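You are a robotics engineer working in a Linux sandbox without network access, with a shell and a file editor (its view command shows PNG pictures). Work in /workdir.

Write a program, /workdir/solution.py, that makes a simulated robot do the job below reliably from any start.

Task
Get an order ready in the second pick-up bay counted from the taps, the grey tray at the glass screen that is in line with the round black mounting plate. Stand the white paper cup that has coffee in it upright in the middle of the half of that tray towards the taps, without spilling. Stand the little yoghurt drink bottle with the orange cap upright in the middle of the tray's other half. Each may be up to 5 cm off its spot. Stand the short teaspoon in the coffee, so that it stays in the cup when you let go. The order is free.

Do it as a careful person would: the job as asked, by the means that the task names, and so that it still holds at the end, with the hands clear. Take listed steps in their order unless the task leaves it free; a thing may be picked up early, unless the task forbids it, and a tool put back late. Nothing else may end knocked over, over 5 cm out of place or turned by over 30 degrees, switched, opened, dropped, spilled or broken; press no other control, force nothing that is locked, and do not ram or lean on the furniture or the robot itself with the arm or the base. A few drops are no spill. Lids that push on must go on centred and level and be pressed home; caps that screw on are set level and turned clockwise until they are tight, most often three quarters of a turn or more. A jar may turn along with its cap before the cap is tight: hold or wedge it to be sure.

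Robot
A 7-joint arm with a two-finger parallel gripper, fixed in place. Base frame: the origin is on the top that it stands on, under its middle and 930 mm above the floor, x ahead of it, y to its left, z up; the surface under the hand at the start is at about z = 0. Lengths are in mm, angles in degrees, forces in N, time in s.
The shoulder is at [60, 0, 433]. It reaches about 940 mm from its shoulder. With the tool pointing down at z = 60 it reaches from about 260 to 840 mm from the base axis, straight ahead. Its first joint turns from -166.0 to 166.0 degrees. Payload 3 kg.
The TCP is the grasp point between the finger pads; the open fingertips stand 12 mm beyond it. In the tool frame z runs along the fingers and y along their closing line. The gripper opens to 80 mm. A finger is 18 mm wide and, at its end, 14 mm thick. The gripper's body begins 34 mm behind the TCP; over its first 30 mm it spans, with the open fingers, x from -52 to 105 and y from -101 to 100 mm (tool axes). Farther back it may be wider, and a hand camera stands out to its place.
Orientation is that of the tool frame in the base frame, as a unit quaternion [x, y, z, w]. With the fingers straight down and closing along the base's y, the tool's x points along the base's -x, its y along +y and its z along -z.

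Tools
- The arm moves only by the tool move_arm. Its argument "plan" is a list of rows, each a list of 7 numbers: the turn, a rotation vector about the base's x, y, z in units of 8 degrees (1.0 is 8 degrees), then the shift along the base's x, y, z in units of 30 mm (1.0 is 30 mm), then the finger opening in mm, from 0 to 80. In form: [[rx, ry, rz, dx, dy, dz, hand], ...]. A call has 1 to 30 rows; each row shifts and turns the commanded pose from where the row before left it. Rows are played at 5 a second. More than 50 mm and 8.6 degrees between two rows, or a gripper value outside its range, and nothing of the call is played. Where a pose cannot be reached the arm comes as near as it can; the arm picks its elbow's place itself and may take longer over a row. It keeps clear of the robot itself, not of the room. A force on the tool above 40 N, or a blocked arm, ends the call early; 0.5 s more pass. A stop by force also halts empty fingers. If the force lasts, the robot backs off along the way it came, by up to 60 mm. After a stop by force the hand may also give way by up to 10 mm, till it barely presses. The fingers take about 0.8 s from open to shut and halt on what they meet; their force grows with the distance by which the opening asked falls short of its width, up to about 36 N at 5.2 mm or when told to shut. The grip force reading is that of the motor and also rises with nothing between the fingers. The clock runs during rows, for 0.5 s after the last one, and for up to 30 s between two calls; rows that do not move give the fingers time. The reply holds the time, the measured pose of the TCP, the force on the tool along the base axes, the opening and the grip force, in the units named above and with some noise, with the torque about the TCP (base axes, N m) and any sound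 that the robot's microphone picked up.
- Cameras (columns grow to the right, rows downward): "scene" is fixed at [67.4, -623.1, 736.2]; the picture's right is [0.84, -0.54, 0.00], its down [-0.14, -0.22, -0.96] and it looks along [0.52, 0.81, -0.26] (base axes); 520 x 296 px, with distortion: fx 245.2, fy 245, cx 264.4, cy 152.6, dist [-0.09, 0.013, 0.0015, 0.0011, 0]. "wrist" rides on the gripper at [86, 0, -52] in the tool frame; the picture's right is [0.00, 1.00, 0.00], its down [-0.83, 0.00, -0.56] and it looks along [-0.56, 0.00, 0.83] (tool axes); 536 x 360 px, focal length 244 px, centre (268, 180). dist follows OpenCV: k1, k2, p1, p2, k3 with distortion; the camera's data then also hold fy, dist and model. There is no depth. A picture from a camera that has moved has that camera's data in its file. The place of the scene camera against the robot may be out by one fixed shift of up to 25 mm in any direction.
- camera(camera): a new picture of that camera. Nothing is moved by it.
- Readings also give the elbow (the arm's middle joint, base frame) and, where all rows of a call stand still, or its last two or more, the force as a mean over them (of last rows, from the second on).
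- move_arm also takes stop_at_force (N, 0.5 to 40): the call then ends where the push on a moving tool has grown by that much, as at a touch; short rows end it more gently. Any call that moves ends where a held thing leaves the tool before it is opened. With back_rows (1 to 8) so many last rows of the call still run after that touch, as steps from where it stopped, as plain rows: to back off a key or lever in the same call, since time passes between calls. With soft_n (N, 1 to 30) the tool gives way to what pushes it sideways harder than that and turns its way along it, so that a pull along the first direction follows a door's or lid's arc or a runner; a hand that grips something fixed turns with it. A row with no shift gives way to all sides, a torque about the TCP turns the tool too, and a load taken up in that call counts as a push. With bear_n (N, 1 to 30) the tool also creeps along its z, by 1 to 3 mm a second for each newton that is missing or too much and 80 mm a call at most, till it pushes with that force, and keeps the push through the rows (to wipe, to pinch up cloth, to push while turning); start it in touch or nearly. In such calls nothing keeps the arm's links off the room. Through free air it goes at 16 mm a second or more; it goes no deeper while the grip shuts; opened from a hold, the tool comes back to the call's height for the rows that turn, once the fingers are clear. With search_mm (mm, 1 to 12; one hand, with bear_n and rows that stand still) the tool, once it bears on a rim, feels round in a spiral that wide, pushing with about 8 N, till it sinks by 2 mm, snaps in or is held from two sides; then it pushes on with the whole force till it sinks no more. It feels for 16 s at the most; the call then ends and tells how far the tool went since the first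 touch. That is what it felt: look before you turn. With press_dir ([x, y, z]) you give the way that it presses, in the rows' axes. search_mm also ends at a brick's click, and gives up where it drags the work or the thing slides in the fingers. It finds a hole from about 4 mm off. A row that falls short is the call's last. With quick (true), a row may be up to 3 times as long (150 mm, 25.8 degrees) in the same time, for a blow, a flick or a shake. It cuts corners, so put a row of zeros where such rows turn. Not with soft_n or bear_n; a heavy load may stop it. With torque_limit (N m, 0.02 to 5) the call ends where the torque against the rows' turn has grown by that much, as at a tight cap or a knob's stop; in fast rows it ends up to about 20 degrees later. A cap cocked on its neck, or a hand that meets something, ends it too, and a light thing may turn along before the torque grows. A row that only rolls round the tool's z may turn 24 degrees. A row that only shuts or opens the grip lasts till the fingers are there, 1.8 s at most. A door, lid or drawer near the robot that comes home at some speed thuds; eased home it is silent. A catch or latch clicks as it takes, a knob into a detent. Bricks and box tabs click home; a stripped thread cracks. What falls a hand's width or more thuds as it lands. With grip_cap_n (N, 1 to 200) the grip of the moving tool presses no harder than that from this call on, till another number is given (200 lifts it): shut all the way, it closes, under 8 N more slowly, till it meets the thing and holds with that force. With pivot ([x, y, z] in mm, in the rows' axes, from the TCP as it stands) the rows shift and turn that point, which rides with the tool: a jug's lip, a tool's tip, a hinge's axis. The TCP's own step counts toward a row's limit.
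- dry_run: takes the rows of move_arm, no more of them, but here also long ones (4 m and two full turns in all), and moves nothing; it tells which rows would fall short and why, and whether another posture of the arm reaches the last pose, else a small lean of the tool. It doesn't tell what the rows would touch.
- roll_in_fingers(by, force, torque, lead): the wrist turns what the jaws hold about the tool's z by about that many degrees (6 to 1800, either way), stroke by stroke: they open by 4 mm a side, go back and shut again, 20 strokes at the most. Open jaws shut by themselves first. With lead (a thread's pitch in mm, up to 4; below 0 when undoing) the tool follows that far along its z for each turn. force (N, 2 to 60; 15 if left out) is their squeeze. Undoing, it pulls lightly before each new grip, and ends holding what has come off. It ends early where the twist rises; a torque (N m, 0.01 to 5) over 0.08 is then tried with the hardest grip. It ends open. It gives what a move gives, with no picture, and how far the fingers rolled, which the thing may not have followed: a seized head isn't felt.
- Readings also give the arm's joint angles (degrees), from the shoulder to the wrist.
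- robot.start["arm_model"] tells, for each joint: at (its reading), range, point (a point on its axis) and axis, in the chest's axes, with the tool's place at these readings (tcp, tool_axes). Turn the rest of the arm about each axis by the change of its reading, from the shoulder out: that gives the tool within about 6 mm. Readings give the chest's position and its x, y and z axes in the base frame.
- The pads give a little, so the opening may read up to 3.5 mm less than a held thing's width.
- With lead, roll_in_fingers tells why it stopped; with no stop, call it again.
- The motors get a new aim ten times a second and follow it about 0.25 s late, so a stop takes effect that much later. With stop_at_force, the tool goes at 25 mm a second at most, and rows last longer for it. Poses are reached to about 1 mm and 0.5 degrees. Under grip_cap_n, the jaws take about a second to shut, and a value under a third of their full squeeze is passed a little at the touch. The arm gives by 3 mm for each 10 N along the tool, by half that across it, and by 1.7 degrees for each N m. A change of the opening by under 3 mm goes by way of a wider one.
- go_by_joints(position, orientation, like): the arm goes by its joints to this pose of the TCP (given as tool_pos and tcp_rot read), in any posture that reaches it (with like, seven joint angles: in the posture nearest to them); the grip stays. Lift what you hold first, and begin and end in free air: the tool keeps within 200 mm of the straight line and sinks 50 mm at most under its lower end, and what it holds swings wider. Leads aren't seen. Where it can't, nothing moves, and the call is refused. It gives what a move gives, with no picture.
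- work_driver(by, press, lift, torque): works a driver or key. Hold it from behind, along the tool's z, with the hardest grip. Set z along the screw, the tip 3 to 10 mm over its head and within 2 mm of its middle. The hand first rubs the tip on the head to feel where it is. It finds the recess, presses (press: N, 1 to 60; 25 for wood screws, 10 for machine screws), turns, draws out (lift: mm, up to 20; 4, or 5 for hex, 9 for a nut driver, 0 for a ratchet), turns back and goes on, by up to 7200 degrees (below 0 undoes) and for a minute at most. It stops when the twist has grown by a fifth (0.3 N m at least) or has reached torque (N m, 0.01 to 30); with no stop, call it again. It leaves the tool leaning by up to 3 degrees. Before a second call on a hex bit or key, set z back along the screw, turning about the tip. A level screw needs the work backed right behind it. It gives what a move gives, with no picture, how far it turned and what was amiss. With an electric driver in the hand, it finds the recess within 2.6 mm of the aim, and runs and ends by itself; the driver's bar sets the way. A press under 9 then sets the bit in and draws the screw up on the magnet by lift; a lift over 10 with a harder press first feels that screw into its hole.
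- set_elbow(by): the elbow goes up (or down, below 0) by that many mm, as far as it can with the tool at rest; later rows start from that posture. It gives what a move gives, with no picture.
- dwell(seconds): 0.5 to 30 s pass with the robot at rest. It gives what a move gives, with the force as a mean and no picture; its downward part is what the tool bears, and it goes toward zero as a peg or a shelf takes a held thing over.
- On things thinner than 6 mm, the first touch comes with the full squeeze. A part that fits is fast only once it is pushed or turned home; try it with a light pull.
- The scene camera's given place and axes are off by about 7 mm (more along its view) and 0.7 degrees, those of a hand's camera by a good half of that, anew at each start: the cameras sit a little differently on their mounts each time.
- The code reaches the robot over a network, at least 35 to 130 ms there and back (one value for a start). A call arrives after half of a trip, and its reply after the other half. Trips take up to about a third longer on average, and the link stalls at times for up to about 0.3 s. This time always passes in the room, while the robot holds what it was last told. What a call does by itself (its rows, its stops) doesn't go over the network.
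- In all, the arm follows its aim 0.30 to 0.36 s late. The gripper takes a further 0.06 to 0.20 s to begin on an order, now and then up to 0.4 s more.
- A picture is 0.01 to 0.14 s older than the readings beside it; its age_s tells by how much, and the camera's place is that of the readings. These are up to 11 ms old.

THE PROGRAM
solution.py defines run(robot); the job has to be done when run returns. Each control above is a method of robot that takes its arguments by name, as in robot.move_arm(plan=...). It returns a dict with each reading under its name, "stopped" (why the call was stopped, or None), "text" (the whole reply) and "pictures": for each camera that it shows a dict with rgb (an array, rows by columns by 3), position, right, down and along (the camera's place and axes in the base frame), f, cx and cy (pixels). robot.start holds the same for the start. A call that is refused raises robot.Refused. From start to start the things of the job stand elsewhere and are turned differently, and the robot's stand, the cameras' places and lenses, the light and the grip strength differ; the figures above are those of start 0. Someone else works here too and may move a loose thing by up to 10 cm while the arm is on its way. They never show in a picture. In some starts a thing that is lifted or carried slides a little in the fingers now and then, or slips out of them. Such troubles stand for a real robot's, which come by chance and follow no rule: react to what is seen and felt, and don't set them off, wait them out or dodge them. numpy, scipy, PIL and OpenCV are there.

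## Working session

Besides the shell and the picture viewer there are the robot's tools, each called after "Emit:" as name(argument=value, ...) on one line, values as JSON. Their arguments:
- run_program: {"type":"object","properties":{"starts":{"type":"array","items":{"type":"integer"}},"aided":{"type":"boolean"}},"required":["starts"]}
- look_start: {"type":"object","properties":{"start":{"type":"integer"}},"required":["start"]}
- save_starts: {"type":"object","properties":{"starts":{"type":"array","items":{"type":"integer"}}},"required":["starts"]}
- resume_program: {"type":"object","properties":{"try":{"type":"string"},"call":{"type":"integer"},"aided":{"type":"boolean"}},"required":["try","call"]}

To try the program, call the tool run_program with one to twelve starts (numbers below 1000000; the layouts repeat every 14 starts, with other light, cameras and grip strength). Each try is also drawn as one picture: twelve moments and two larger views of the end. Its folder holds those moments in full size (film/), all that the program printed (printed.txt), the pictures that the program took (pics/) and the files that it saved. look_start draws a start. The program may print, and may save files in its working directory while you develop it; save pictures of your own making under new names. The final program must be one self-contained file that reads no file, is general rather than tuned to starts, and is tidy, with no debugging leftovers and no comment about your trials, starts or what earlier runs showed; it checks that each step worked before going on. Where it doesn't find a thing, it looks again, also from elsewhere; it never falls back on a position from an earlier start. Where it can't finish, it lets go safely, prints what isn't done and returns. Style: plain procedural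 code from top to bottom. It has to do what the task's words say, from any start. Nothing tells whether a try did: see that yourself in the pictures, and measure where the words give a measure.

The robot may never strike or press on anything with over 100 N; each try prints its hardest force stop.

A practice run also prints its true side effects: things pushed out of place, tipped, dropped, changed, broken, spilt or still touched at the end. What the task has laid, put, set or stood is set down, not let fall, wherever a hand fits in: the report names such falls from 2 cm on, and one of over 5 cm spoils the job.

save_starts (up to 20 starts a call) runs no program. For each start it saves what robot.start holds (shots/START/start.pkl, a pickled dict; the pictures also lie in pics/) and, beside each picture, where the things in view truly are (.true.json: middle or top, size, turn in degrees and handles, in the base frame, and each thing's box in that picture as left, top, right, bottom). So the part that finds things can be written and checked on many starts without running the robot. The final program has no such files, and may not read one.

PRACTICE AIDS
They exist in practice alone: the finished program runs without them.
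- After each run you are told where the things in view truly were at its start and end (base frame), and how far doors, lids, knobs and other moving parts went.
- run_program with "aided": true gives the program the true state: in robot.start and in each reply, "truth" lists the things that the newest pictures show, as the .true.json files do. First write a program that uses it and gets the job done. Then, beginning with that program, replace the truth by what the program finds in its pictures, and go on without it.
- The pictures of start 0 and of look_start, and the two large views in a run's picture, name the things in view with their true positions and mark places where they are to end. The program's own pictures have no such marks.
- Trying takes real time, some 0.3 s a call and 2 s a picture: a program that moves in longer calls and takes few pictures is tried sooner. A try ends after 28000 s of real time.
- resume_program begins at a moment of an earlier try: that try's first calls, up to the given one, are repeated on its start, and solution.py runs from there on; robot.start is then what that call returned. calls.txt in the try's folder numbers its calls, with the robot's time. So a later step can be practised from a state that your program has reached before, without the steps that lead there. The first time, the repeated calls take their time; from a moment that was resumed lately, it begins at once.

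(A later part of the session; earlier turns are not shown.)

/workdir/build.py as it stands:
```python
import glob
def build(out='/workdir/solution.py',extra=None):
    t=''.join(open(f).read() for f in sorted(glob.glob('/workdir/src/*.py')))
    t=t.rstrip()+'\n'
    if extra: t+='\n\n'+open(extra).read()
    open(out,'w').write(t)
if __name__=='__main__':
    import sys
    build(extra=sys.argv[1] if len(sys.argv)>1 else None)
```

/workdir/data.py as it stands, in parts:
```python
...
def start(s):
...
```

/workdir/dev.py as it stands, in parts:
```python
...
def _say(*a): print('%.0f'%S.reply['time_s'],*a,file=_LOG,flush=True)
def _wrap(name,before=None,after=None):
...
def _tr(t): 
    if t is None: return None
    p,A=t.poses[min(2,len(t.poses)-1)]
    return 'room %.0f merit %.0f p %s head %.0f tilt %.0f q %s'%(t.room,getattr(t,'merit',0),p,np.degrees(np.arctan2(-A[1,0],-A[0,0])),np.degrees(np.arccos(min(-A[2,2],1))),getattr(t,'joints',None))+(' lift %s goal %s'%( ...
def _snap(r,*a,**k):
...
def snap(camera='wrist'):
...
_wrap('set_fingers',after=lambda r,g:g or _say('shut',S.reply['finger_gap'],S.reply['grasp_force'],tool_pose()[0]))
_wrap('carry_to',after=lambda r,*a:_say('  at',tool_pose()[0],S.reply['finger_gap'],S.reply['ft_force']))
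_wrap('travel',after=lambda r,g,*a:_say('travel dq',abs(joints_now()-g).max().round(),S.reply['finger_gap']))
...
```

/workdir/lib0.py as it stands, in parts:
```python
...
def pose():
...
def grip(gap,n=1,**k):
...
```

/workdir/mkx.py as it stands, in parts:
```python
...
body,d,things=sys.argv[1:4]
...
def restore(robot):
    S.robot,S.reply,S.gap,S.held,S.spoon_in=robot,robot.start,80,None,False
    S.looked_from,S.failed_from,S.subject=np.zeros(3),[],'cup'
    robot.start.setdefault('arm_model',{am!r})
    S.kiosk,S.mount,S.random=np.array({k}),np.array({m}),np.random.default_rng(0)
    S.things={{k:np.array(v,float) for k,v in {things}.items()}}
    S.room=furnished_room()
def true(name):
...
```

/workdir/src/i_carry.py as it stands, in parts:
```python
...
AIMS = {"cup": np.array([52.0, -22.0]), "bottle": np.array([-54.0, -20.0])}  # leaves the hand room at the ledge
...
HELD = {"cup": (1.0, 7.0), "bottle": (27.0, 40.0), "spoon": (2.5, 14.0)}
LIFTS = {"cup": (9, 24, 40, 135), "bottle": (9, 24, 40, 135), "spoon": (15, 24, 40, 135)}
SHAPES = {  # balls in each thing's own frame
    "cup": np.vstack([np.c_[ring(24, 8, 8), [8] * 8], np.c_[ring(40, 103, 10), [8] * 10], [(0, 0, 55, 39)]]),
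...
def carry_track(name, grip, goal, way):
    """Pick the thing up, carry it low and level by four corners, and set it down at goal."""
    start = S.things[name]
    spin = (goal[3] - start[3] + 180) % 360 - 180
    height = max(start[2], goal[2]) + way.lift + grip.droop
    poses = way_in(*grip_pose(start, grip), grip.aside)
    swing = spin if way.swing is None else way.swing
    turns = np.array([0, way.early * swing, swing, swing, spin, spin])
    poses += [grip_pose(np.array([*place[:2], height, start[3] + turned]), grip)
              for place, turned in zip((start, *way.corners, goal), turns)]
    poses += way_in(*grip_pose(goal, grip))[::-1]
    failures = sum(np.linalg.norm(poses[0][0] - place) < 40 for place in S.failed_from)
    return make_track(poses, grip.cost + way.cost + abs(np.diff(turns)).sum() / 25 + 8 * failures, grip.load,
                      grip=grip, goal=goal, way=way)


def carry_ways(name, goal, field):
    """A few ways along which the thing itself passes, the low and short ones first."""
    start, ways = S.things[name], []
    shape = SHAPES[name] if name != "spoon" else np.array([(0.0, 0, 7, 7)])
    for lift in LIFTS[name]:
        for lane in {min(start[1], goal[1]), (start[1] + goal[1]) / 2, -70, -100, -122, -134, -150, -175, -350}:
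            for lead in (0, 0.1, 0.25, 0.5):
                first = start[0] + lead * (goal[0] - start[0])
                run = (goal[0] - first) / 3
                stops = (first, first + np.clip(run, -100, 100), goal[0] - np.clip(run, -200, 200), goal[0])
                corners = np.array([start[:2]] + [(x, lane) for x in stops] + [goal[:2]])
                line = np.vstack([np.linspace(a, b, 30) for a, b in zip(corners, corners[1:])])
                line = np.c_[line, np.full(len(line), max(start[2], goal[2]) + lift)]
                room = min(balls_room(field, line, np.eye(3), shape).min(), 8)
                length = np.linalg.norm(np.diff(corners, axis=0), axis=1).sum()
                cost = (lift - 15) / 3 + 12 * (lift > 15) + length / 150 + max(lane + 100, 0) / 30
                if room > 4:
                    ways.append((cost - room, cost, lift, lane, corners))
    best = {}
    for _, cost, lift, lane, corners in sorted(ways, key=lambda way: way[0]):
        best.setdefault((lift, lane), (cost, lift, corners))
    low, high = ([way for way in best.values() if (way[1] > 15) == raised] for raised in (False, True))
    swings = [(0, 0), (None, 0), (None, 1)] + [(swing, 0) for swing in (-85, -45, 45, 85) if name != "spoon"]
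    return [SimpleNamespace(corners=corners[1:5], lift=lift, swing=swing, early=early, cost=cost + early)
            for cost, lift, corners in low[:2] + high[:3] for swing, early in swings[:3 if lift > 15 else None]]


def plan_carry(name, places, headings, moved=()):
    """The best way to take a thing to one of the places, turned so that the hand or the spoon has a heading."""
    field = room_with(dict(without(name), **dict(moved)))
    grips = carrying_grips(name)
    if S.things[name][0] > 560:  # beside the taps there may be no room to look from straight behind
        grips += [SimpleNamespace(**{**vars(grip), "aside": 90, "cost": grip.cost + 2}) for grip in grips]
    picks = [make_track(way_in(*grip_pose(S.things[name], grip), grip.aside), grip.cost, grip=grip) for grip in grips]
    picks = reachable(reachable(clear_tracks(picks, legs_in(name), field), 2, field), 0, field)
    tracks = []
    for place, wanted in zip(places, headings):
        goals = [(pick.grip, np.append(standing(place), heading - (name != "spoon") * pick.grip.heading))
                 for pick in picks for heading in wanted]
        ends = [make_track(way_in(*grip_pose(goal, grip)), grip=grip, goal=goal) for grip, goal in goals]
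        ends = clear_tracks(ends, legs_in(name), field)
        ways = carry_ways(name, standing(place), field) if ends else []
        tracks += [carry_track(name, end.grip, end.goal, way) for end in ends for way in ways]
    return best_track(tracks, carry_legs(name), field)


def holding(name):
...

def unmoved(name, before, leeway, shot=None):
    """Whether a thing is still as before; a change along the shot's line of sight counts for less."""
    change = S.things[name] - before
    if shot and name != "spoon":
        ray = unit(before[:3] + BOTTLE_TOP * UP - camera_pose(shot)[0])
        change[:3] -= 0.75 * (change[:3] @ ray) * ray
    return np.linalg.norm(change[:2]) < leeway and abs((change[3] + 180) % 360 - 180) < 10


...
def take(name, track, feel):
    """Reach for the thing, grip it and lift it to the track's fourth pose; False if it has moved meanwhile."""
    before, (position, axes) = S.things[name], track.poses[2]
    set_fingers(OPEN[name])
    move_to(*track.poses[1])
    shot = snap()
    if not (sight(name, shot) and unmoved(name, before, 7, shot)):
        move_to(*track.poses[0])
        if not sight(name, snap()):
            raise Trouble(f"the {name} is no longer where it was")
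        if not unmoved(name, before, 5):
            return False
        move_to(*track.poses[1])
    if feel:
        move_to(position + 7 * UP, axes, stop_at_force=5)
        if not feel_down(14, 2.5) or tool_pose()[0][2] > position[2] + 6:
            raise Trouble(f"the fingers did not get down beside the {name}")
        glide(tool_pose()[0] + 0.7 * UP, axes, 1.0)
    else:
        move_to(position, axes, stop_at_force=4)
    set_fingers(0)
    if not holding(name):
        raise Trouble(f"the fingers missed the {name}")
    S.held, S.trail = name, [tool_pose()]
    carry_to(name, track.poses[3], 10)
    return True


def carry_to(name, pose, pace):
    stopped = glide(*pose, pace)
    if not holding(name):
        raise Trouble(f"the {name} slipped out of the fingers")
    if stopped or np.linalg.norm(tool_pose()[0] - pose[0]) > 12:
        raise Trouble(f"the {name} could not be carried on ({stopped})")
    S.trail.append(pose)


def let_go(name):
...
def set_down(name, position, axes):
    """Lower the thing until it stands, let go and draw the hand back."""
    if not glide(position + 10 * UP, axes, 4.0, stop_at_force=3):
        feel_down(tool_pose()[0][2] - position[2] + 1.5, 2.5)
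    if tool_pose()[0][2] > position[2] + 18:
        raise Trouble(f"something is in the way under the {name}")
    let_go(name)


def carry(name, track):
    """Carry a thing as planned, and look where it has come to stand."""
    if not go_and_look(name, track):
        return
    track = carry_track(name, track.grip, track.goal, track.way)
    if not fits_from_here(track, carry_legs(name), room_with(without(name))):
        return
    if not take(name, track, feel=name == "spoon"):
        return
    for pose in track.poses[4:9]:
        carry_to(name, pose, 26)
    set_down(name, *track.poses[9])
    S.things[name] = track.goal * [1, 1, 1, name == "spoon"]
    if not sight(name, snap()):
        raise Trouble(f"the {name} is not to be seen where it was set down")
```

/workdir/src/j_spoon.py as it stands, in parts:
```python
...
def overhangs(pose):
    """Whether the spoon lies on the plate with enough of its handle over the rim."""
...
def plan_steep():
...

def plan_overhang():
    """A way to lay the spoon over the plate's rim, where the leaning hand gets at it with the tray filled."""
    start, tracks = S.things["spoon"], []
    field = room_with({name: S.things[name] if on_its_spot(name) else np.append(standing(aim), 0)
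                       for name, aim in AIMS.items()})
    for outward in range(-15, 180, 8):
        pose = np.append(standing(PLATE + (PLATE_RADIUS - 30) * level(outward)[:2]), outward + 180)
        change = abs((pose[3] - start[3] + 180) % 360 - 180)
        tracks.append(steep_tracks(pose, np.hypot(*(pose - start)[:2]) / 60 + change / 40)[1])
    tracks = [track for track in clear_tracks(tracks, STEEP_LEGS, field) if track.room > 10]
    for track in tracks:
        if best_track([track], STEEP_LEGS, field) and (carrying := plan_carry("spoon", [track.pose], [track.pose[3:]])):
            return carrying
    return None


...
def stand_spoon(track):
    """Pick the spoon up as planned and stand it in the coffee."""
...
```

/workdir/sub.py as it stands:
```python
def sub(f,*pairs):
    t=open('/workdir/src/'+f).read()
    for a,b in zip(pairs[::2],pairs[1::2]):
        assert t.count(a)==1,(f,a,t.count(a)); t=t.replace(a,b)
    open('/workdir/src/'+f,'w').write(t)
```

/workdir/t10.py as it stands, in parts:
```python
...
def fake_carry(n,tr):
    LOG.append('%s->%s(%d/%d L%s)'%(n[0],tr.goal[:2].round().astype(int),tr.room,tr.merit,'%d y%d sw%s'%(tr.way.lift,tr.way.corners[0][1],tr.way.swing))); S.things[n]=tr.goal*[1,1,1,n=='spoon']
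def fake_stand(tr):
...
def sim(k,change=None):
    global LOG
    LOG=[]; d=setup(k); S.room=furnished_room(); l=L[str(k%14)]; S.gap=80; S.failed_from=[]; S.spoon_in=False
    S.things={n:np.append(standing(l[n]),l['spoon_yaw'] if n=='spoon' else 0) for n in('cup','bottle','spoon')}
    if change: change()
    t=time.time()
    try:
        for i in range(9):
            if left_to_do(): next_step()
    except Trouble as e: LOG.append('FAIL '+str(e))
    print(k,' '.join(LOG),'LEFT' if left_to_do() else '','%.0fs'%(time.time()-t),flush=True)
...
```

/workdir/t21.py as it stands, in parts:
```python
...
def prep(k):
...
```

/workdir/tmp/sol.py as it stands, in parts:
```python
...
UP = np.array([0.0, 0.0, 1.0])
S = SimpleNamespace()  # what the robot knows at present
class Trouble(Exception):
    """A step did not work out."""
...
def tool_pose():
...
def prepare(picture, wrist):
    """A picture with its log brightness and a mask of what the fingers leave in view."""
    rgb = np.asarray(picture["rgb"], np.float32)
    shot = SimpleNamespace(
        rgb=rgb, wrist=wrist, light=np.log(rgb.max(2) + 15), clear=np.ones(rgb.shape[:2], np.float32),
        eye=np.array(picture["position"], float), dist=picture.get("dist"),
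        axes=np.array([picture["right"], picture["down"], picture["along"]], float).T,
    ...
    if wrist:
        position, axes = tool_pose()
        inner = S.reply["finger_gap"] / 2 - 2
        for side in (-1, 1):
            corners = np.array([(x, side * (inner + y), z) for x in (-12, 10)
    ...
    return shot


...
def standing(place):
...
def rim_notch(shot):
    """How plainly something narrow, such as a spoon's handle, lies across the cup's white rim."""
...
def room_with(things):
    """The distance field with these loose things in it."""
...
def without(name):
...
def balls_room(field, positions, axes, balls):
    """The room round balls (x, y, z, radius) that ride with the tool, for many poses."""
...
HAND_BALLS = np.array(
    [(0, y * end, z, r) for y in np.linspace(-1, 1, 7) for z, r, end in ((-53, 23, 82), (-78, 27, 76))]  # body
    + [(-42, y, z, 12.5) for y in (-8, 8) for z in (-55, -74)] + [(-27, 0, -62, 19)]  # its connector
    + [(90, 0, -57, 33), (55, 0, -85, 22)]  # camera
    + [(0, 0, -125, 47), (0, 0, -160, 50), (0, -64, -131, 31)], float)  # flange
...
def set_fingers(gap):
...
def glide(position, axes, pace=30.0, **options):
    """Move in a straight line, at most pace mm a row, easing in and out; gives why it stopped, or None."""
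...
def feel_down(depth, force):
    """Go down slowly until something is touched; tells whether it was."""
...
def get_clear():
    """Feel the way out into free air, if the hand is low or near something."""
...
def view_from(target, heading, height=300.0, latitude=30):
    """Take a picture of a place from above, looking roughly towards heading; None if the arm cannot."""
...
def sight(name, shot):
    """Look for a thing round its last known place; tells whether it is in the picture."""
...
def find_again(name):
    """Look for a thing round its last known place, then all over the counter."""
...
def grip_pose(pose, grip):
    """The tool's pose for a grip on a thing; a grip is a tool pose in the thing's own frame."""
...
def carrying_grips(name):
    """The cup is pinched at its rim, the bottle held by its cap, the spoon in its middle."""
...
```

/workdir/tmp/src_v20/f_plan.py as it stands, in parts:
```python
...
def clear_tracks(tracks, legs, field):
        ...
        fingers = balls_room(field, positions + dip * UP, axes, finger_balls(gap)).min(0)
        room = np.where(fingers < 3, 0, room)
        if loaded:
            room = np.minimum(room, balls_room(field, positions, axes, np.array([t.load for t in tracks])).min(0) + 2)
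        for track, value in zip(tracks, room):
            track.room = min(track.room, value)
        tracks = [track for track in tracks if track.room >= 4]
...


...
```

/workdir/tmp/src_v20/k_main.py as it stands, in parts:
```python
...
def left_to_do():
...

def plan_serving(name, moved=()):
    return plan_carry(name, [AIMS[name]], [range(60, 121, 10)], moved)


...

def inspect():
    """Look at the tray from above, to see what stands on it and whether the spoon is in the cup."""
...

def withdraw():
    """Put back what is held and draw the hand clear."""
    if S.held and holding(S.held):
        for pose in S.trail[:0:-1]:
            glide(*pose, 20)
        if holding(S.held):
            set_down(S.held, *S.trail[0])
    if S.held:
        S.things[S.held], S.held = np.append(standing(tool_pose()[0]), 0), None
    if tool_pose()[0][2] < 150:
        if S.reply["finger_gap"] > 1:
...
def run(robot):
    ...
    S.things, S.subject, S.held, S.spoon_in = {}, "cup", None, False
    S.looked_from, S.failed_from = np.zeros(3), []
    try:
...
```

```bash
cd /workdir; cat > t22.py <<'E'
from t21 import *
prep(11)
field=room_with(without('cup'))
grips=carrying_grips('cup')
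# feasible hand headings along the lane, per grip class
for side,pitch in ((1,0),(1,15),(1,25),(1,32),(-1,0),(-1,15),(-1,25),(-1,32)):
    gi=[g for g in grips if g.heading==0][(side<0)*6+(0,15,25,32).index(pitch)]
    print('side',side,'pitch',pitch)
    for x,y in ((709,-81),(709,-134),(600,-134),(540,-134),(476,-134),(420,-134),(360,-134),(311,-134),(250,-134),(52,-134),(52,-22)):
        row=''
        for h in range(-180,180,10):
            p,A=grip_pose(np.array([x,y,13.,h]),gi)
            r=balls_room(field,p,A,HAND_BALLS)
            row+='#' if r<4 else ('+' if r<10 else '.')
        print('  %4d %4d %s'%(x,y,row))
E
python3 t22.py
```

```text
side 1 pitch 0
   709  -81 ############...................#####
   709 -134 ##+............###+...............+#
   600 -134 ##+.........####..+###............+#
   540 -134 ##+.........+#####+######.........+#
   476 -134 ##+..........+##############+.....+#
   420 -134 ##+.........####+.#############...+#
   360 -134 ##+..........+############.+###...+#
   311 -134 ##+..........++#############+.....+#
   250 -134 ##+...............############+...+#
    52 -134 ##+...............................+#
    52  -22 ####################################
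side 1 pitch 15
   709  -81 ############+..................+####
   709 -134 ###+.............+#####............#
   600 -134 ###+........####+.+#######+........#
   540 -134 ###+.........#############.........#
   476 -134 ###+............#############......#
   420 -134 ###+........+####.+############+...#
   360 -134 ###+..........############+#####...#
   311 -134 ###+............#############......#
   250 -134 ###+...............############....#
    52 -134 ###+......++.......................#
    52  -22 #######################++.+#########
side 1 pitch 25
   709  -81 ###########+....................####
   709 -134 ####+.............+#####+..........+
   600 -134 ####+........####++#########+......+
   540 -134 ####+........+############.........+
   476 -134 ####+...........#############+.....+
   420 -134 ####+........#####+############+...+
   360 -134 ####+.........##################...+
   311 -134 ####+...........+############......+
   250 -134 ####+..............############+...+
    52 -134 ####+.....###......................+
    52  -22 ######################++....########
side 1 pitch 32
   709  -81 ###########+....................+###
   709 -134 #####+.............######..........+
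   600 -134 #####+.......##########+#####......+
   540 -134 #####+........############.+#......+
   476 -134 #####+..........+############+.....+
   420 -134 #####+.......#####+#############...+
   360 -134 #####+........+##################..+
   311 -134 #####+...........############+.....+
   250 -134 #####+.............+###########+...+
    52 -134 #####+....###+.....................+
    52  -22 ######################+.....+#######
side -1 pitch 0
   709  -81 .......#################+...........
   709 -134 +...............+###+............###
   600 -134 +###............+###+...+##...####..
   540 -134 +...............+###+...############
   476 -134 #####+..........+###+.....+#########
   420 -134 ######..........+###+...+###.+######
   360 -134 #+.####.........+###+....######+####
   311 -134 ####++..........+###+.....+#########
   250 -134 ######..........+###+.........######
    52 -134 ................+###+...............
    52  -22 ####################################
side -1 pitch 15
   709  -81 ......+################+............
   709 -134 ...............+####........+#####..
   600 -134 #+.............+####...####..#######
   540 -134 ...............+####...+############
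   476 -134 ###............+####......##########
   420 -134 #####+.........+####...#####.#######
   360 -134 #.#####........+####....############
   311 -134 ###............+####......##########
   250 -134 #####+.........+####.........#######
    52 -134 ...............+####................
    52  -22 ############################+.++####
side -1 pitch 25
   709  -81 .......+###############.............
   709 -134 ..............+####+......+#####+...
   600 -134 +.............+####+...####++#######
   540 -134 ..............+####+...############+
   476 -134 ###...........+####+.....+##########
   420 -134 #####.........+####+...#####+#######
   360 -134 ######........+####+....############
   311 -134 ##+...........+####+......##########
   250 -134 #####.........+####+.........#######
    52 -134 ..............+####+................
    52  -22 ###########################....++###
side -1 pitch 32
   709  -81 .......+###############.............
   709 -134 .............+#####+......#####+....
   600 -134 .............+#####+..+####+########
   540 -134 .............+#####+...############+
   476 -134 ##+..........+#####+.....+##########
   420 -134 #####........+#####+..+#############
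   360 -134 ######.......+#####+....############
   311 -134 ##+.+........+#####+.....+##########
   250 -134 #####........+#####+........+#######
    52 -134 .............+#####+................
    52  -22 ##########################+.....+###
```

```bash
cd /workdir; python3 - <<'E'
from sub import sub
sub('i_carry.py',
'''LIFTS = {"cup": (9, 24, 40, 135), "bottle": (9, 24, 40, 135), "spoon": (15, 24, 40, 135)}
''','''WEIGHT = {"cup": 2.5, "bottle": 1.0}
LOW_LIFT = {"cup": 9, "bottle": 9, "spoon": 15}  # a thing that slides in the fingers has nowhere to fall
''',
'''def carry_ways(name, goal, field):
    """A few ways along which the thing itself passes, the low and short ones first."""''',
'''def carry_ways(name, goal, field, low):
    """A few short ways along which the thing itself passes: round what is in the way if low, else over it."""''',
'''    for lift in LIFTS[name]:''','''    for lift in [LOW_LIFT[name]] if low else (24, 40, 135):''',
'''(lift - 15) / 3 + 12 * (lift > 15) + length / 150 + max(lane + 100, 0) / 30''','''lift / 3 + length / 150 + max(lane + 100, 0) / 30''',
'''room = min(balls_room(field, line, np.eye(3), shape).min(), 8)''','''room = min(balls_room(field, line, np.eye(3), shape).min(), 10)''',
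'''    low, high = ([way for way in best.values() if (way[1] > 15) == raised] for raised in (False, True))
    swings = [(0, 0), (None, 0), (None, 1)] + [(swing, 0) for swing in (-85, -45, 45, 85) if name != "spoon"]
''','''    swings = [(0, 0), (None, 0), (None, 1)] + [(swing, 0) for swing in (-90, -60, -30, 30, 60, 90) if name != "spoon"]
''',
'''            for cost, lift, corners in low[:2] + high[:3] for swing, early in swings[:3 if lift > 15 else None]]''',
'''            for cost, lift, corners in list(best.values())[:3] for swing, early in swings]''',
'''def plan_carry(name, places, headings, moved=()):''','''def plan_carry(name, places, headings, low, moved=()):''',
'''ways = carry_ways(name, standing(place), field) if ends else []
        tracks += [carry_track(name, end.grip, end.goal, way) for end in ends for way in ways]''',
'''ways = carry_ways(name, standing(place), field, low) if ends else []
        short = np.hypot(*(place[:2] - S.things[name][:2])) < 160
        tracks += [carry_track(name, end.grip, end.goal, way) for end in ends for way in ways
                   if short or not (low and end.grip.droop)]''',
'''def unmoved(''','''def borne():
    """The downward pull on the tool, as a mean over a moment at rest."""
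    S.reply = S.robot.dwell(seconds=1.0)
    return -S.reply["ft_force"][2]


def unmoved(''',
'''    set_fingers(0)
    if not holding(name):
        raise Trouble(f"the fingers missed the {name}")
    S.held, S.trail = name, [tool_pose()]
''','''    S.tare = borne() if name in WEIGHT else 0
    set_fingers(0)
    if not holding(name):
        raise Trouble(f"the fingers missed the {name}")
    S.held, S.trail = name, [tool_pose()]
''',
'''def carry_to(name, pose, pace):
    stopped = glide(*pose, pace)
''','''def carry_to(name, pose, pace, **options):
    """Move on with the thing, and check that it still hangs in the fingers."""
    stopped = glide(*pose, pace, **options)
''',
'''    S.trail.append(pose)
''','''    if name in WEIGHT and borne() - S.tare < WEIGHT[name] / 2:
        raise Trouble(f"the {name} has slid down in the fingers")
    S.trail.append(pose)
''',
'''    if not glide(position + 10 * UP, axes, 4.0, stop_at_force=3):
        feel_down(tool_pose()[0][2] - position[2] + 1.5, 2.5)
    if tool_pose()[0][2] > position[2] + 18:
''','''    if tool_pose()[0][2] < position[2] + 14 or not glide(position + 10 * UP, axes, 4.0, stop_at_force=3):
        feel_down(tool_pose()[0][2] - position[2] + (name != "spoon") * 1.5, 2)
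    if tool_pose()[0][2] > position[2] + 35:
''',
'''        carry_to(name, pose, 26)
''','''        carry_to(name, pose, 20, stop_at_force=2)
''')
sub('j_spoon.py','''plan_carry("spoon", [track.pose], [track.pose[3:]]))''','''plan_carry("spoon", [track.pose], [track.pose[3:]], low))''',
'def plan_overhang():','def plan_overhang(low):')
E
sed -n '/^def next_step/,/^def inspect/p' src/k_main.py >/dev/null; python3 - <<'E'
import re
t=open('/workdir/src/k_main.py').read()
a=t.index('def plan_serving'); b=t.index('def inspect')
t=t[:a]+'''def plan_serving(name, low, moved=()):
    return plan_carry(name, [AIMS[name]], [range(60, 121, 10)], low, moved)


def plan_aside(name, low):
    """A way to stand the cup or the bottle in the open, from where it can be gripped anew."""
    places = np.array([(x, y) for x in (220, 290, 360, -220, -290) for y in (-60, -128)]
                      + [(x, -130) for x in (450, 540, 600)])
    away = np.linalg.norm(places - S.things[name][:2], axis=1)
    crowded = [np.linalg.norm(places - pose[:2], axis=1) < 150 for pose in without(name).values()]
    places = places[np.argsort(away + 500 * np.any([away < 55] + crowded, 0))[:4]]
    return plan_carry(name, places, [range(0, 360, 40)] * len(places), low)


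def best_serving(waiting, low):
    """Which thing to serve first, and how, so that the other one can follow."""
    plans = []
    for name in waiting:
        if track := plan_serving(name, low):
            later = [plan_serving(other, low, {name: track.goal}) for other in waiting if other != name]
            merit = track.merit + sum(other.merit if other else -20 for other in later)
            plans.append((merit + 5 * (name == "bottle"), name, track))
    return max(plans, key=lambda plan: plan[0])[1:] if plans else None


def next_step():
    """Do the one thing that brings the order on best."""
    to_do = left_to_do()
    for S.subject in to_do:
        if S.subject not in S.things and not find_again(S.subject):
            raise Trouble(f"the {S.subject} was not found")
    waiting = [name for name in to_do if name != "spoon"]
    S.subject = "spoon"
    if "spoon" in to_do:
        ready = overhangs(S.things["spoon"])
        if ready and not waiting and (track := plan_steep()):
            return stand_spoon(track)
        if not (ready and waiting) and (track := plan_overhang(True) or plan_overhang(False)):
            return carry("spoon", track)
    for low in (True, False):
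        if plan := best_serving(waiting, low):
            S.subject, track = plan
            return carry(S.subject, track)
        stuck = S.things[to_do[0]][:2]
        for S.subject in sorted(AIMS, key=lambda name: np.linalg.norm(S.things[name][:2] - stuck)):
            if (not low or S.subject in waiting and S.put_aside < 3) and (track := plan_aside(S.subject, low)):
                S.put_aside += 1
                return carry(S.subject, track)
    raise Trouble("the hand does not get at what is left")


'''+t[b:]
t=t.replace('''    S.looked_from, S.failed_from = np.zeros(3), []''','''    S.looked_from, S.failed_from, S.put_aside = np.zeros(3), [], 0''')
open('/workdir/src/k_main.py','w').write(t)
E
sed -i 's/S.failed_from=\[\]; S.spoon_in=False/S.failed_from=[]; S.put_aside=0; S.spoon_in=False/' t10.py t21.py; sed -i "s/    S.looked_from,S.failed_from,S.subject=/    S.put_aside=0; S.looked_from,S.failed_from,S.subject=/" mkx.py
python3 build.py; (python3 t10.py 0 1 2 3 4 5 6 > tmp/o1 2>&1 &  python3 t10.py 7 8 9 10 11 12 13 > tmp/o2 2>&1; wait); cat tmp/o1 tmp/o2
```

```text
0 s->[-101 -261](18/38 L15 y-260 sw0) b->[-54 -20](10/32 L9 y-122 sw0) c->[ 540 -130](18/31 L9 y-100 swNone) c->[ 52 -22](7/26 L9 y-134 sw30) DIP lean 40 (18/44) (18/45)  17s
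1 s->[-101 -261](18/41 L15 y-260 swNone) b->[-54 -20](10/20 L9 y-122 sw60) c->[ 540 -130](10/21 L9 y-100 swNone) c->[ 52 -22](7/26 L9 y-134 sw30) DIP lean 40 (18/44) (18/45)  12s
2 s->[-101 -261](18/40 L15 y-260 swNone) b->[-54 -20](10/0 L9 y-122 sw30) c->[ 52 -22](7/7 L9 y-134 sw-30) DIP lean 40 (18/44) (18/42)  26s
3 s->[-101 -261](18/39 L15 y-260 sw0) b->[-54 -20](10/27 L9 y-100 swNone) c->[ 52 -22](10/33 L9 y-134 sw0) DIP lean 40 (18/44) (18/42)  28s
4 s->[-101 -261](18/38 L15 y-260 sw0) b->[-54 -20](10/24 L9 y-128 sw60) c->[ 52 -22](4/26 L9 y-134 sw0) DIP lean 40 (18/44) (18/42)  9s
5 s->[  85 -264](18/37 L15 y-263 sw0) b->[-54 -20](7/22 L9 y-122 sw-60) c->[ 52 -22](7/19 L9 y-134 sw0) DIP lean 40 (18/45) (16/42)  14s
6 s->[-101 -261](17/40 L15 y-198 swNone) b->[-54 -20](10/31 L9 y-134 swNone) c->[ 52 -22](10/29 L9 y-134 sw0) DIP lean 40 (18/44) (18/45)  10s
7 s->[  85 -264](18/35 L15 y-175 sw0) b->[-54 -20](5/7 L9 y-122 sw0) c->[ 600 -130](8/9 L9 y-134 swNone) c->[ 52 -22](7/26 L9 y-130 sw0) DIP lean 40 (18/45) (13/32)  22s
8 s->[-101 -261](18/39 L15 y-260 swNone) b->[-54 -20](10/31 L9 y-122 swNone) c->[ 52 -22](7/24 L9 y-134 sw0) DIP lean 40 (18/44) (16/42)  29s
9 s->[  85 -264](14/36 L15 y-207 swNone) b->[-54 -20](10/26 L9 y-148 sw60) c->[ 52 -22](4/24 L9 y-134 sw30) DIP lean 40 (18/45) (18/45)  12s
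10 s->[  85 -264](18/33 L15 y-200 swNone) b->[-54 -20](6/21 L9 y-122 swNone) c->[ 52 -22](7/5 L9 y-134 sw-30) DIP lean 40 (18/45) (13/40)  19s
11 s->[  85 -264](18/40 L15 y-263 swNone) b->[-54 -20](10/31 L9 y-150 swNone) c->[ 52 -22](7/8 L9 y-134 sw-30) DIP lean 40 (18/45) (16/40)  33s
12 s->[  85 -264](11/22 L15 y-160 swNone) b->[-54 -20](10/30 L9 y-122 swNone) c->[ 52 -22](7/25 L9 y-134 sw60) DIP lean 40 (18/45) (18/42)  22s
13 s->[  85 -264](18/33 L15 y-175 sw0) b->[-54 -20](6/-2 L9 y-122 sw30) c->[ 52 -22](7/20 L9 y-134 sw-30) DIP lean 40 (18/44) (18/43)  33s
```

```bash
cd /workdir; python3 - <<'E'
from sub import sub
sub('f_plan.py',
'''        room = np.where(fingers < 3, 0, room)
        if loaded:
            room = np.minimum(room, balls_room(field, positions, axes, np.array([t.load for t in tracks])).min(0) + 2)
''','''        room = np.where(fingers < 3, 0, room)
        if loaded:
            load = balls_room(field, positions, axes, np.array([track.load for track in tracks])).min(0)
            room = np.where(load < 2, 0, np.minimum(room, 2 * load + 2))
''')
sub('i_carry.py',
'''(name != "spoon") * 1.5, 2)''','''(-1.5 if name == "spoon" else 2), 2)''',
'''    S.held, S.trail = name, [tool_pose()]
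''','''    position, axes = tool_pose()
    S.held, S.hold, S.trail = name, (S.things[name][:3] - position) @ axes, [(position, axes)]
''')
sub('k_main.py',
'''    """Put back what is held and draw the hand clear."""
    if S.held and holding(S.held):
        for pose in S.trail[:0:-1]:
            glide(*pose, 20)
        if holding(S.held):
            set_down(S.held, *S.trail[0])
    if S.held:
        S.things[S.held], S.held = np.append(standing(tool_pose()[0]), 0), None
''','''    """Set down what is held, right here if it hangs low, else where it was taken; then draw the hand clear."""
    if name := S.held:
        if holding(name) and (name == "spoon" or tool_pose()[0][2] > S.trail[0][0][2] + 23):
            for pose in S.trail[:0:-1]:
                glide(*pose, 20)
        position, axes = tool_pose()
        taken_from = S.things[name][2]
        S.things[name], S.held = np.append(standing(position + axes @ S.hold), 0), None
        if holding(name):
            set_down(name, np.append(position[:2], S.trail[0][0][2] + S.things[name][2] - taken_from), axes)
''')
E
cat >> dev.py <<'E'
_wrap('borne',after=lambda r:_say('   borne %.2f'%(r-getattr(S,'tare',0)*(S.gap==0))))
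E
cat > x5.py <<'E'
def run(robot):
    restore(robot); S.gap=0
    let_go('bottle')
    S.things['bottle']=np.array([239,-54,0,0.])
    troubled=False
    for c in range(10):
        try:
            if troubled: withdraw(); find_again('cup')
            troubled=False
            tr=plan_carry('cup',[(600,-130) if S.things['cup'][0]>660 or S.things['cup'][0]<545 else (500,-130)],[range(0,360,20)],True)
            carry('cup',tr)
        except Trouble as e:
            print(c,'t %.0f'%S.reply['time_s'],e); troubled=True; snap()
E
python3 mkx.py x5.py 020_start36 "{'cup':[704,-124,0,0],'spoon':[-106,-256,16,309]}"
```

```text
(no output)
```

Emit:
resume_program(try="020_start36", call=44)

```text
start 36: the program crashed; ended at 122 s after 19 calls; force stops 0; side effects: cup served is still touched; picture: runs/027_start36/film.png
truly, at the start (base frame, mm): large paper cup middle [880.0, -74.0, 55.0], turned -30.0 degrees; second pick-up bay top [471.0, 512.0, 4.0], turned 135.0 degrees; yoghurt drink middle [601.0, 303.0, 52.0], turned -56.0 degrees; teaspoon middle [209.0, 477.0, 7.0], turned -47.0 degrees; small paper cup middle [54.0, 543.0, 79.0], turned 135.0 degrees; small paper cup middle [-68.0, 419.0, 79.0], turned -158.0 degrees; small paper cup middle [-68.0, 419.0, 71.0], turned -90.0 degrees; clear plastic cup middle [509.0, 110.0, 85.0], turned -135.0 degrees; lid middle [601.0, 303.0, 102.0], turned -56.0 degrees; clear plastic cup middle [509.0, 110.0, 77.0], turned -68.0 degrees; clear plastic cup middle [509.0, 110.0, 69.0], turned 0.0 degrees; clear plastic cup middle [509.0, 110.0, 61.0], turned 67.0 degrees; second hatch shutter middle [533.0, 573.0, 79.0], slid to 0.0 (shut 0.0, open 158.0)
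truly, at the end (base frame, mm): 
truly, parts that move: second hatch shutter slides from 0 (shut) to 158 (open) mm: 0 at the start, 0 to 0 on the way, 0 at the end
Traceback (most recent call last):
  File "solution.py", line 1488, in run
    carry('cup',tr)
    ~~~~~^^^^^^^^^^
  File "solution.py", line 1434, in g
    r=f(*a,**k)
  File "solution.py", line 1171, in carry
    carry_to(name, pose, 20, stop_at_force=2)
    ~~~~~~~~^^^^^^^^^^^^^^^^^^^^^^^^^^^^^^^^^
  File "solution.py", line 1435, in g
    if after: after(r,*a,**k)
              ~~~~~^^^^^^^^^^
TypeError: <lambda>() got an unexpected keyword argument 'stop_at_force'
```

```bash
cd /workdir; sed -i "s/_wrap('carry_to',after=lambda r,\*a:/_wrap('carry_to',after=lambda r,*a,**k:/" dev.py; python3 mkx.py x5.py 020_start36 "{'cup':[704,-124,0,0],'spoon':[-106,-256,16,309]}"
```

```text
(no output)
```

Emit:
resume_program(try="020_start36", call=44)

```text
start 36: the program ran to its end; ended at 595 s after 280 calls; force stops 0; side effects: cup served is still touched; picture: runs/028_start36/film.png
truly, at the start (base frame, mm): large paper cup middle [880.0, -74.0, 55.0], turned -30.0 degrees; second pick-up bay top [471.0, 512.0, 4.0], turned 135.0 degrees; yoghurt drink middle [601.0, 303.0, 52.0], turned -56.0 degrees; teaspoon middle [209.0, 477.0, 7.0], turned -47.0 degrees; small paper cup middle [54.0, 543.0, 79.0], turned 135.0 degrees; small paper cup middle [-68.0, 419.0, 79.0], turned -158.0 degrees; small paper cup middle [-68.0, 419.0, 71.0], turned -90.0 degrees; clear plastic cup middle [509.0, 110.0, 85.0], turned -135.0 degrees; lid middle [601.0, 303.0, 102.0], turned -56.0 degrees; clear plastic cup middle [509.0, 110.0, 77.0], turned -68.0 degrees; clear plastic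 cup middle [509.0, 110.0, 69.0], turned 0.0 degrees; clear plastic cup middle [509.0, 110.0, 61.0], turned 67.0 degrees; second hatch shutter middle [533.0, 573.0, 79.0], slid to 0.0 (shut 0.0, open 158.0)
truly, at the end (base frame, mm): 
truly, parts that move: second hatch shutter slides from 0 (shut) to 158 (open) mm: 0 at the start, 0 to 0 on the way, 0 at the end
4 t 335 the cup has slid down in the fingers
5 t 386 the cup could not be carried on (stopped in row 5: the force on the tool changed by as much as was asked; the commanded pose now lies on the row's line, as far along as the tool got)
6 t 433 the cup has slid down in the fingers
9 t 595 the cup has slid down in the fingers
```

```bash
cd /workdir; grep -v "travel dq\|snap\| fit " runs/028_start36/dev.txt | cut -c1-135 | head -150
```

```text
95 CARRY cup room 17 merit 42 p [672. -97.  97.] head 52 tilt 17 q [ 29.  57. -43.  76.  41.  45. -25.] lift 9 goal [ 600. -130.    0. 
104 sight cup True [ 703. -125.    0.    0.]
108 sight cup True [ 703. -124.    0.    0.]
112    borne -0.20
114 shut 1.6 40.0 [672. -97.  98.]
117    borne 3.10
117   at [670. -98. 105.] 1.2 [0.4, -0.5, -2.9]
122    borne 3.20
122   at [ 620. -108.  107.] 1.2 [0.2, -0.4, -3.0]
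125    borne 3.60
125   at [ 609. -102.  107.] 1.2 [-0.2, 0.3, -3.4]
128    borne 3.20
128   at [ 590. -102.  106.] 1.2 [-0.7, -0.1, -3.0]
132    borne 2.90
132   at [ 573. -103.  106.] 1.2 [0.6, -0.6, -2.7]
135    borne 3.00
135   at [574. -98. 106.] 1.2 [0.3, -0.8, -2.8]
137 STOP stopped in row 9: the force on the tool changed by as much as  [574. -98.  98.] 
137 feel True [574.0, -98.0, 98.4]
148 sight cup True [ 598. -127.    0.    0.]
148 CARRY cup room 18 merit 45 p [578. -91.  97.] head 33 tilt 26 q [ 54.  53. -52. 102.  44.  28.  -2.] lift 9 goal [ 500. -130.    0.
157 sight cup True [ 599. -127.    0.    0.]
161 sight cup True [ 601. -125.    0.    0.]
165    borne -0.20
167 shut 2.4 40.8 [578. -91.  97.]
170    borne 2.00
170   at [578. -92. 105.] 2.4 [0.1, -0.3, -1.8]
174    borne 3.00
174   at [529. -94. 107.] 2.4 [0.3, 0.4, -2.8]
178    borne 2.40
178   at [505. -97. 106.] 2.4 [-0.6, 0.1, -2.2]
181    borne 2.40
181   at [490. -98. 106.] 2.4 [-0.5, 0.4, -2.2]
185    borne 2.00
185   at [473. -98. 107.] 2.4 [0.3, -0.5, -1.8]
188    borne 2.70
188   at [473. -98. 106.] 2.4 [-0.6, -0.2, -2.5]
190 STOP stopped in row 9: the force on the tool changed by as much as  [474. -98.  98.] 
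190 feel True [473.8, -98.2, 98.0]
199 sight cup True [ 498. -127.    0.    0.]
199 CARRY cup room 17 merit 44 p [471. -95.  97.] head 42 tilt 17 q [ 61.  43. -52. 110.  36.  34.  -4.] lift 9 goal [ 600. -130.    0.
207 sight cup True [ 498. -127.    0.    0.]
211 sight cup True [ 499. -125.    0.    0.]
215    borne 0.40
217 shut 2.7 40.1 [471. -95.  97.]
220    borne 1.70
220   at [471. -94. 105.] 2.1 [0.8, 0.8, -2.1]
225    borne 1.60
225   at [522. -98. 106.] 2.1 [0.2, -0.5, -2.0]
228    borne 1.90
228   at [539. -99. 106.] 2.1 [0.2, 0.0, -2.3]
231    borne 2.50
231   at [557. -98. 107.] 2.1 [-1.1, 0.1, -2.9]
234    borne 3.00
234   at [574. -99. 106.] 2.1 [-0.1, 0.2, -3.4]
238    borne 2.90
238   at [574. -98. 106.] 2.1 [0.3, -0.8, -3.3]
240 STOP stopped in row 9: the force on the tool changed by as much as  [574. -98.  98.] 
240 feel True [573.8, -97.8, 98.0]
248 sight cup True [ 599. -126.    0.    0.]
248 CARRY cup room 18 merit 45 p [578. -91.  97.] head 33 tilt 26 q [ 53.  52. -51. 102.  43.  27.  -1.] lift 9 goal [ 500. -130.    0.
256 sight cup True [ 599. -126.    0.    0.]
261 sight cup True [ 601. -125.    0.    0.]
265    borne -0.40
267 shut 2.0 39.8 [579. -90.  98.]
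270    borne 3.00
270   at [578. -90. 106.] 2.0 [-0.5, 0.4, -2.6]
274    borne 3.10
274   at [528. -94. 107.] 2.0 [0.1, 0.2, -2.7]
278    borne 2.40
278   at [506. -99. 105.] 2.0 [0.1, -0.5, -2.0]
281    borne 3.70
281   at [490. -97. 106.] 2.0 [0.0, 0.4, -3.3]
285    borne 2.90
285   at [473. -99. 107.] 2.0 [-0.1, 0.6, -2.5]
288    borne 2.90
288   at [474. -98. 106.] 2.0 [-0.4, 0.0, -2.5]
290 STOP stopped in row 9: the force on the tool changed by as much as  [474. -98.  98.] 
290 feel True [474.0, -98.1, 98.5]
300 sight cup True [ 497. -126.    0.    0.]
300 CARRY cup room 17 merit 44 p [470. -94.  97.] head 42 tilt 17 q [ 61.  43. -51. 110.  36.  34.  -3.] lift 9 goal [ 600. -130.    0.
308 sight cup True [ 497. -125.    0.    0.]
312 sight cup True [ 498. -124.    0.    0.]
316    borne 0.40
318 shut 1.4 40.1 [470. -94.  98.]
321    borne 2.20
321   at [470. -93. 106.] 1.4 [-0.1, -0.2, -2.6]
325    borne 2.40
325   at [522. -98. 105.] 1.4 [-0.5, 0.4, -2.8]
329    borne 2.50
329   at [539. -98. 106.] 1.4 [0.1, 0.2, -2.9]
332    borne 2.50
332   at [557. -98. 107.] 1.4 [-0.1, -0.6, -2.9]
335    borne 1.20
335 WITHDRAW cup
338 STOP stopped in row 8: the force on the tool changed by as much as  [573. -98.  99.] 
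338 feel True [572.9, -98.4, 98.9]
352 sight cup True [ 601. -126.    0.    0.]
352 CARRY cup room 18 merit 44 p [580. -90.  97.] head 33 tilt 26 q [ 53.  53. -52. 101.  44.  28.  -2.] lift 9 goal [ 500. -130.    0.
362 sight cup True [ 601. -125.    0.    0.]
367 sight cup True [ 603. -124.    0.    0.]
371    borne 0.10
373 shut 2.8 39.5 [581. -89.  97.]
376    borne 2.50
376   at [580. -90. 106.] 2.8 [-0.3, 0.0, -2.6]
380    borne 2.00
380   at [530. -91. 106.] 2.8 [-0.7, 0.0, -2.1]
384    borne 1.50
384   at [507. -97. 105.] 2.8 [-0.2, -0.1, -1.6]
386 STOP stopped in row 5: the force on the tool changed by as much as  [491. -96. 107.] 
386 WITHDRAW cup
387 STOP stopped in row 3: the force on the tool changed by as much as  [491. -97. 107.] 
387 feel True [491.1, -96.6, 107.1]
401 sight cup True [ 512. -120.    0.    0.]
401 CARRY cup room 17 merit 43 p [485. -89.  97.] head 42 tilt 17 q [ 56.  42. -47. 107.  31.  34.  -1.] lift 9 goal [ 600. -130.    0.
409 sight cup True [ 512. -120.    0.    0.]
413 sight cup True [ 514. -119.    0.    0.]
418    borne 1.10
419 shut 2.1 39.6 [485. -88.  99.]
422    borne 1.70
422   at [486. -88. 106.] 2.1 [0.3, -0.5, -2.8]
427    borne 1.70
427   at [529. -98. 105.] 2.1 [0.5, 0.2, -2.8]
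430    borne 1.30
430   at [543. -98. 106.] 2.1 [0.1, 0.0, -2.4]
433    borne 1.10
433 WITHDRAW cup
436 STOP stopped in row 8: the force on the tool changed by as much as  [560. -98.  99.] 
436 feel True [560.3, -97.7, 99.1]
448 sight cup True [ 585. -127.    0.    0.]
448 CARRY cup room 18 merit 44 p [564. -91.  97.] head 33 tilt 26 q [ 56.  52. -53. 104.  45.  27.  -2.] lift 9 goal [ 500. -130.    0.
459 sight cup True [ 585. -126.    0.    0.]
463 sight cup True [ 588. -125.    0.    0.]
467    borne 0.60
469 shut 1.9 40.0 [565. -90.  97.]
472    borne 2.60
472   at [564. -90. 106.] 1.9 [0.3, -0.5, -3.2]
476    borne 1.40
476   at [522. -95. 106.] 1.9 [0.7, 0.7, -2.0]
480    borne 1.80
480   at [508. -94. 106.] 1.9 [0.7, 0.1, -2.4]
483    borne 2.40
483   at [492. -94. 106.] 1.9 [-1.0, 0.2, -3.0]
486    borne 2.40
486   at [474. -97. 105.] 1.9 [-0.1, -0.5, -3.0]
490    borne 2.30
490   at [473. -98. 106.] 1.8 [0.5, 0.3, -2.9]
492 STOP stopped in row 10: the force on the tool changed by as much as [474. -99.  97.] 
492 feel True [473.7, -98.8, 97.2]
500 sight cup True [ 498. -127.    0.    0.]
```

```bash
cd /workdir; python3 - <<'E'
from sub import sub
sub('i_carry.py',
'''WEIGHT = {"cup": 2.5, "bottle": 1.0}
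''','',
'''def borne():
    """The downward pull on the tool, as a mean over a moment at rest."""
    S.reply = S.robot.dwell(seconds=1.0)
    return -S.reply["ft_force"][2]


''','',
'''    S.tare = borne() if name in WEIGHT else 0
''','',
'''    if name in WEIGHT and borne() - S.tare < WEIGHT[name] / 2:
        raise Trouble(f"the {name} has slid down in the fingers")
''','',
'''    height = max(start[2], goal[2]) + way.lift + grip.droop
''','',
'''    poses += [grip_pose(np.array([*place[:2], height, start[3] + turned]), grip)
              for place, turned in zip((start, *way.corners, goal), turns)]
''','''    poses += [grip_pose(np.append(corner + grip.droop * UP, start[3] + turned), grip)
              for corner, turned in zip([np.append(start[:2], way.corners[0, 2]), *way.corners[1:]], turns)]
''',
'''                corners = np.array([start[:2]] + [(x, lane) for x in stops] + [goal[:2]])
                line = np.vstack([np.linspace(a, b, 30) for a, b in zip(corners, corners[1:])])
                line = np.c_[line, np.full(len(line), max(start[2], goal[2]) + lift)]
''','''                corners = np.c_[[start[:2], *((x, lane) for x in stops), goal[:2]], heights]
                line = np.vstack([np.linspace(a, b, 30) for a, b in zip(corners, corners[1:])])
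''',
'''        for lane in {''','''        heights = np.full(6, max(start[2], goal[2]) + lift)
        if low and name != "spoon" and goal[2] > 0:  # rise before the tray, so that it clears the edge even if it has slid
            heights = start[2] + lift + np.array([0, 0, 0, 0, 7, 7])
        for lane in {''',
'''corners=corners[1:5], lift=lift, swing''','''corners=corners, swing''',
'''            for cost, lift, corners in list(best.values())[:3]''','''            for cost, corners in list(best.values())[:3]''',
'''(cost, lift, corners))
    swings''','''(cost, corners))
    swings''')
E
sed -i '/_wrap(.borne/d' dev.py; sed -i "s/t.way.lift/t.way.corners[0,2]/" dev.py; sed -i "s/tr.way.lift,tr.way.corners\[0\]\[1\]/tr.way.corners[0,2],tr.way.corners[1][1]/" t10.py
python3 build.py; (python3 t10.py 0 1 2 3 4 5 6 > tmp/o1 2>&1 &  python3 t10.py 7 8 9 10 11 12 13 > tmp/o2 2>&1; wait); cat tmp/o1 tmp/o2
```

```text
0 s->[-101 -261](18/38 L31 y-260 sw0) b->[-54 -20](18/38 L9 y-132 sw30) c->[ 540 -130](16/35 L13 y-100 swNone) c->[ 52 -22](12/31 L9 y-134 sw0) DIP lean 40 (18/44) (16/39)  14s
1 s->[-101 -261](18/41 L31 y-260 swNone) b->[-54 -20](18/22 L9 y-122 sw60) c->[ 540 -130](10/21 L13 y-122 swNone) c->[ 52 -22](12/31 L9 y-134 sw0) DIP lean 40 (18/44) (16/43)  7s
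2 s->[-101 -261](18/40 L31 y-260 swNone) b->[-54 -20](9/1 L9 y-122 sw30) c->[ 52 -22](12/12 L9 y-134 sw-30) DIP lean 40 (18/44) (13/38)  19s
3 s->[-101 -261](18/39 L31 y-260 sw0) b->[-54 -20](15/22 L9 y-122 sw0) c->[ 52 -22](18/40 L9 y-134 sw0) DIP lean 40 (18/44) (18/45)  27s
4 s->[-101 -261](18/38 L31 y-260 sw0) b->[-54 -20](11/26 L9 y-122 sw60) c->[ 52 -22](5/27 L9 y-134 swNone) DIP lean 40 (18/44) (18/42)  6s
5 s->[  85 -264](18/37 L31 y-263 sw0) b->[-54 -20](7/22 L9 y-122 sw-60) c->[ 52 -22](8/20 L9 y-134 sw0) DIP lean 40 (18/45) (16/42)  11s
6 s->[-101 -261](17/40 L31 y-198 swNone) b->[-54 -20](18/36 L9 y-134 swNone) c->[ 52 -22](16/35 L9 y-134 sw30) DIP lean 40 (18/44) (18/45)  7s
7 s->[  85 -264](18/35 L31 y-175 sw0) b->[-54 -20](6/4 L9 y-122 sw0) c->[ 600 -130](8/9 L9 y-134 swNone) c->[ 52 -22](12/30 L9 y-134 sw0) DIP lean 40 (18/45) (16/35)  14s
8 s->[-101 -261](18/39 L31 y-260 swNone) b->[-54 -20](18/38 L9 y-122 swNone) c->[ 52 -22](12/29 L9 y-134 sw0) DIP lean 40 (18/44) (18/42)  20s
9 s->[  85 -264](14/36 L31 y-207 swNone) b->[-54 -20](18/33 L9 y-148 sw60) c->[ 52 -22](14/33 L9 y-134 sw0) DIP lean 40 (18/45) (16/41)  10s
10 s->[  85 -264](18/33 L31 y-200 sw0) b->[-54 -20](6/19 L9 y-134 swNone) c->[ 52 -22](8/-9 L9 y-134 sw-30) DIP lean 40 (18/45) (16/42)  17s
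11 s->[  85 -264](18/40 L31 y-263 swNone) b->[-54 -20](18/35 L9 y-122 swNone) c->[ 52 -22](12/13 L9 y-134 sw-30) DIP lean 40 (18/45) (18/42)  25s
12 s->[  85 -264](11/22 L31 y-160 swNone) b->[-54 -20](18/31 L9 y-122 swNone) c->[ 52 -22](12/31 L9 y-134 sw0) DIP lean 40 (18/45) (18/45)  21s
13 s->[  85 -264](18/33 L31 y-175 sw0) b->[-54 -20](6/-4 L9 y-122 sw30) c->[ 52 -22](12/25 L9 y-134 sw-30) DIP lean 40 (18/44) (18/43)  26s
```

```bash
cd /workdir; grep -v "travel dq\| fit " runs/020_start33/dev.txt | cut -c1-135 | sed -n '/STEEP/,$p' | head -50; sed -n '92,112p' runs/020_start33/calls.txt; ls runs/020_start33 runs/020_start33/pics | head -30
```

```text
172 STEEP room 18 merit 45 p [ 122. -223.   23.] head 49 tilt 40 q [ 73.  47. -44. 109.  45.  84.  -1.]
178 snap 13
178 sight spoon True [  83. -262.   18.  229.]
182 snap 14
182 sight spoon True [  85. -259.   18.  229.]
187 shut 8.2 21.8 [ 118. -220.   24.]
189   at [ 120. -222.   47.] 8.2 [-0.5, -0.5, -0.6]
192   at [ 119. -219.  149.] 8.2 [-0.3, 0.4, -0.4]
192 snap 15
192 dip 40 room 14 merit 40 p [ 45. -45. 167.] head 80 tilt 43 q [ -18.   61.   75.  123. -121.   51.   90.]
206 snap 16
206 WITHDRAW spoon
212 snap 17
212 sight cup True [ 49. -23.   4.   0.]
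212 sight bottle True [-55. -17.   4.   0.]
212 notch 0.27
215 snap 18
215 sight cup True [ 49. -21.   4.   0.]
215 sight bottle True [-54. -16.   4.   0.]
215 notch 0.26
219 snap 19
219 sight cup True [ 49. -24.   4.   0.]
219 sight bottle True [-56. -18.   4.   0.]
219 notch 0.27
222 snap 20
222 sight spoon False [ 50. -14.   4.   0.]
226 snap 21
226 sight spoon False [ 50. -14.   4.   0.]
231 snap 22
231 sight spoon False [ 50. -14.   4.   0.]
239 snap 23
250 snap 24
255 snap 25
258 snap 26
263 snap 27
270 snap 28
278 snap 29
284 snap 30
290 snap 31
294 snap 32
301 snap 33
304 snap 34
313 snap 35
318 snap 36
321 snap 37
326 snap 38
332 snap 39
340 snap 40
350 snap 41
355 snap 42
92 185.3 s move_arm
93 187.1 s move_arm
94 189.3 s move_arm
95 192.0 s move_arm
96 192.2 s camera
97 194.2 s go_by_joints
98 196.2 s go_by_joints
99 198.2 s go_by_joints
100 200.2 s go_by_joints
101 202.0 s go_by_joints
102 203.8 s go_by_joints
103 205.6 s move_arm
104 205.7 s camera
105 207.9 s move_arm
106 209.7 s go_by_joints
107 211.4 s go_by_joints
108 212.4 s move_arm
109 212.5 s camera
110 214.4 s go_by_joints
111 215.4 s move_arm
112 215.5 s camera
runs/020_start33:
calls.txt
dev.txt
film.png
printed.txt
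solution.pyls: cannot access 'runs/020_start33/pics': No such file or directory
```

```bash
cd /workdir; cat > x6.py <<'E'
def run(robot):
    restore(robot); S.gap=0
    snap(); print(S.reply['finger_gap'],true('spoon'))
    get_clear()
    for heading, height in ((90, 280), (55, 240), (125, 240),(90,200),(20,240)):
        shot = view_from((10, -20), heading, height, 15)
        if shot: print(sight('cup',shot), rim_notch(shot), true('spoon'))
E
python3 mkx.py x6.py 020_start33 "{'cup':[49,-23,4,0],'bottle':[-55,-17,4,0]}"
```

```text
(no output)
```

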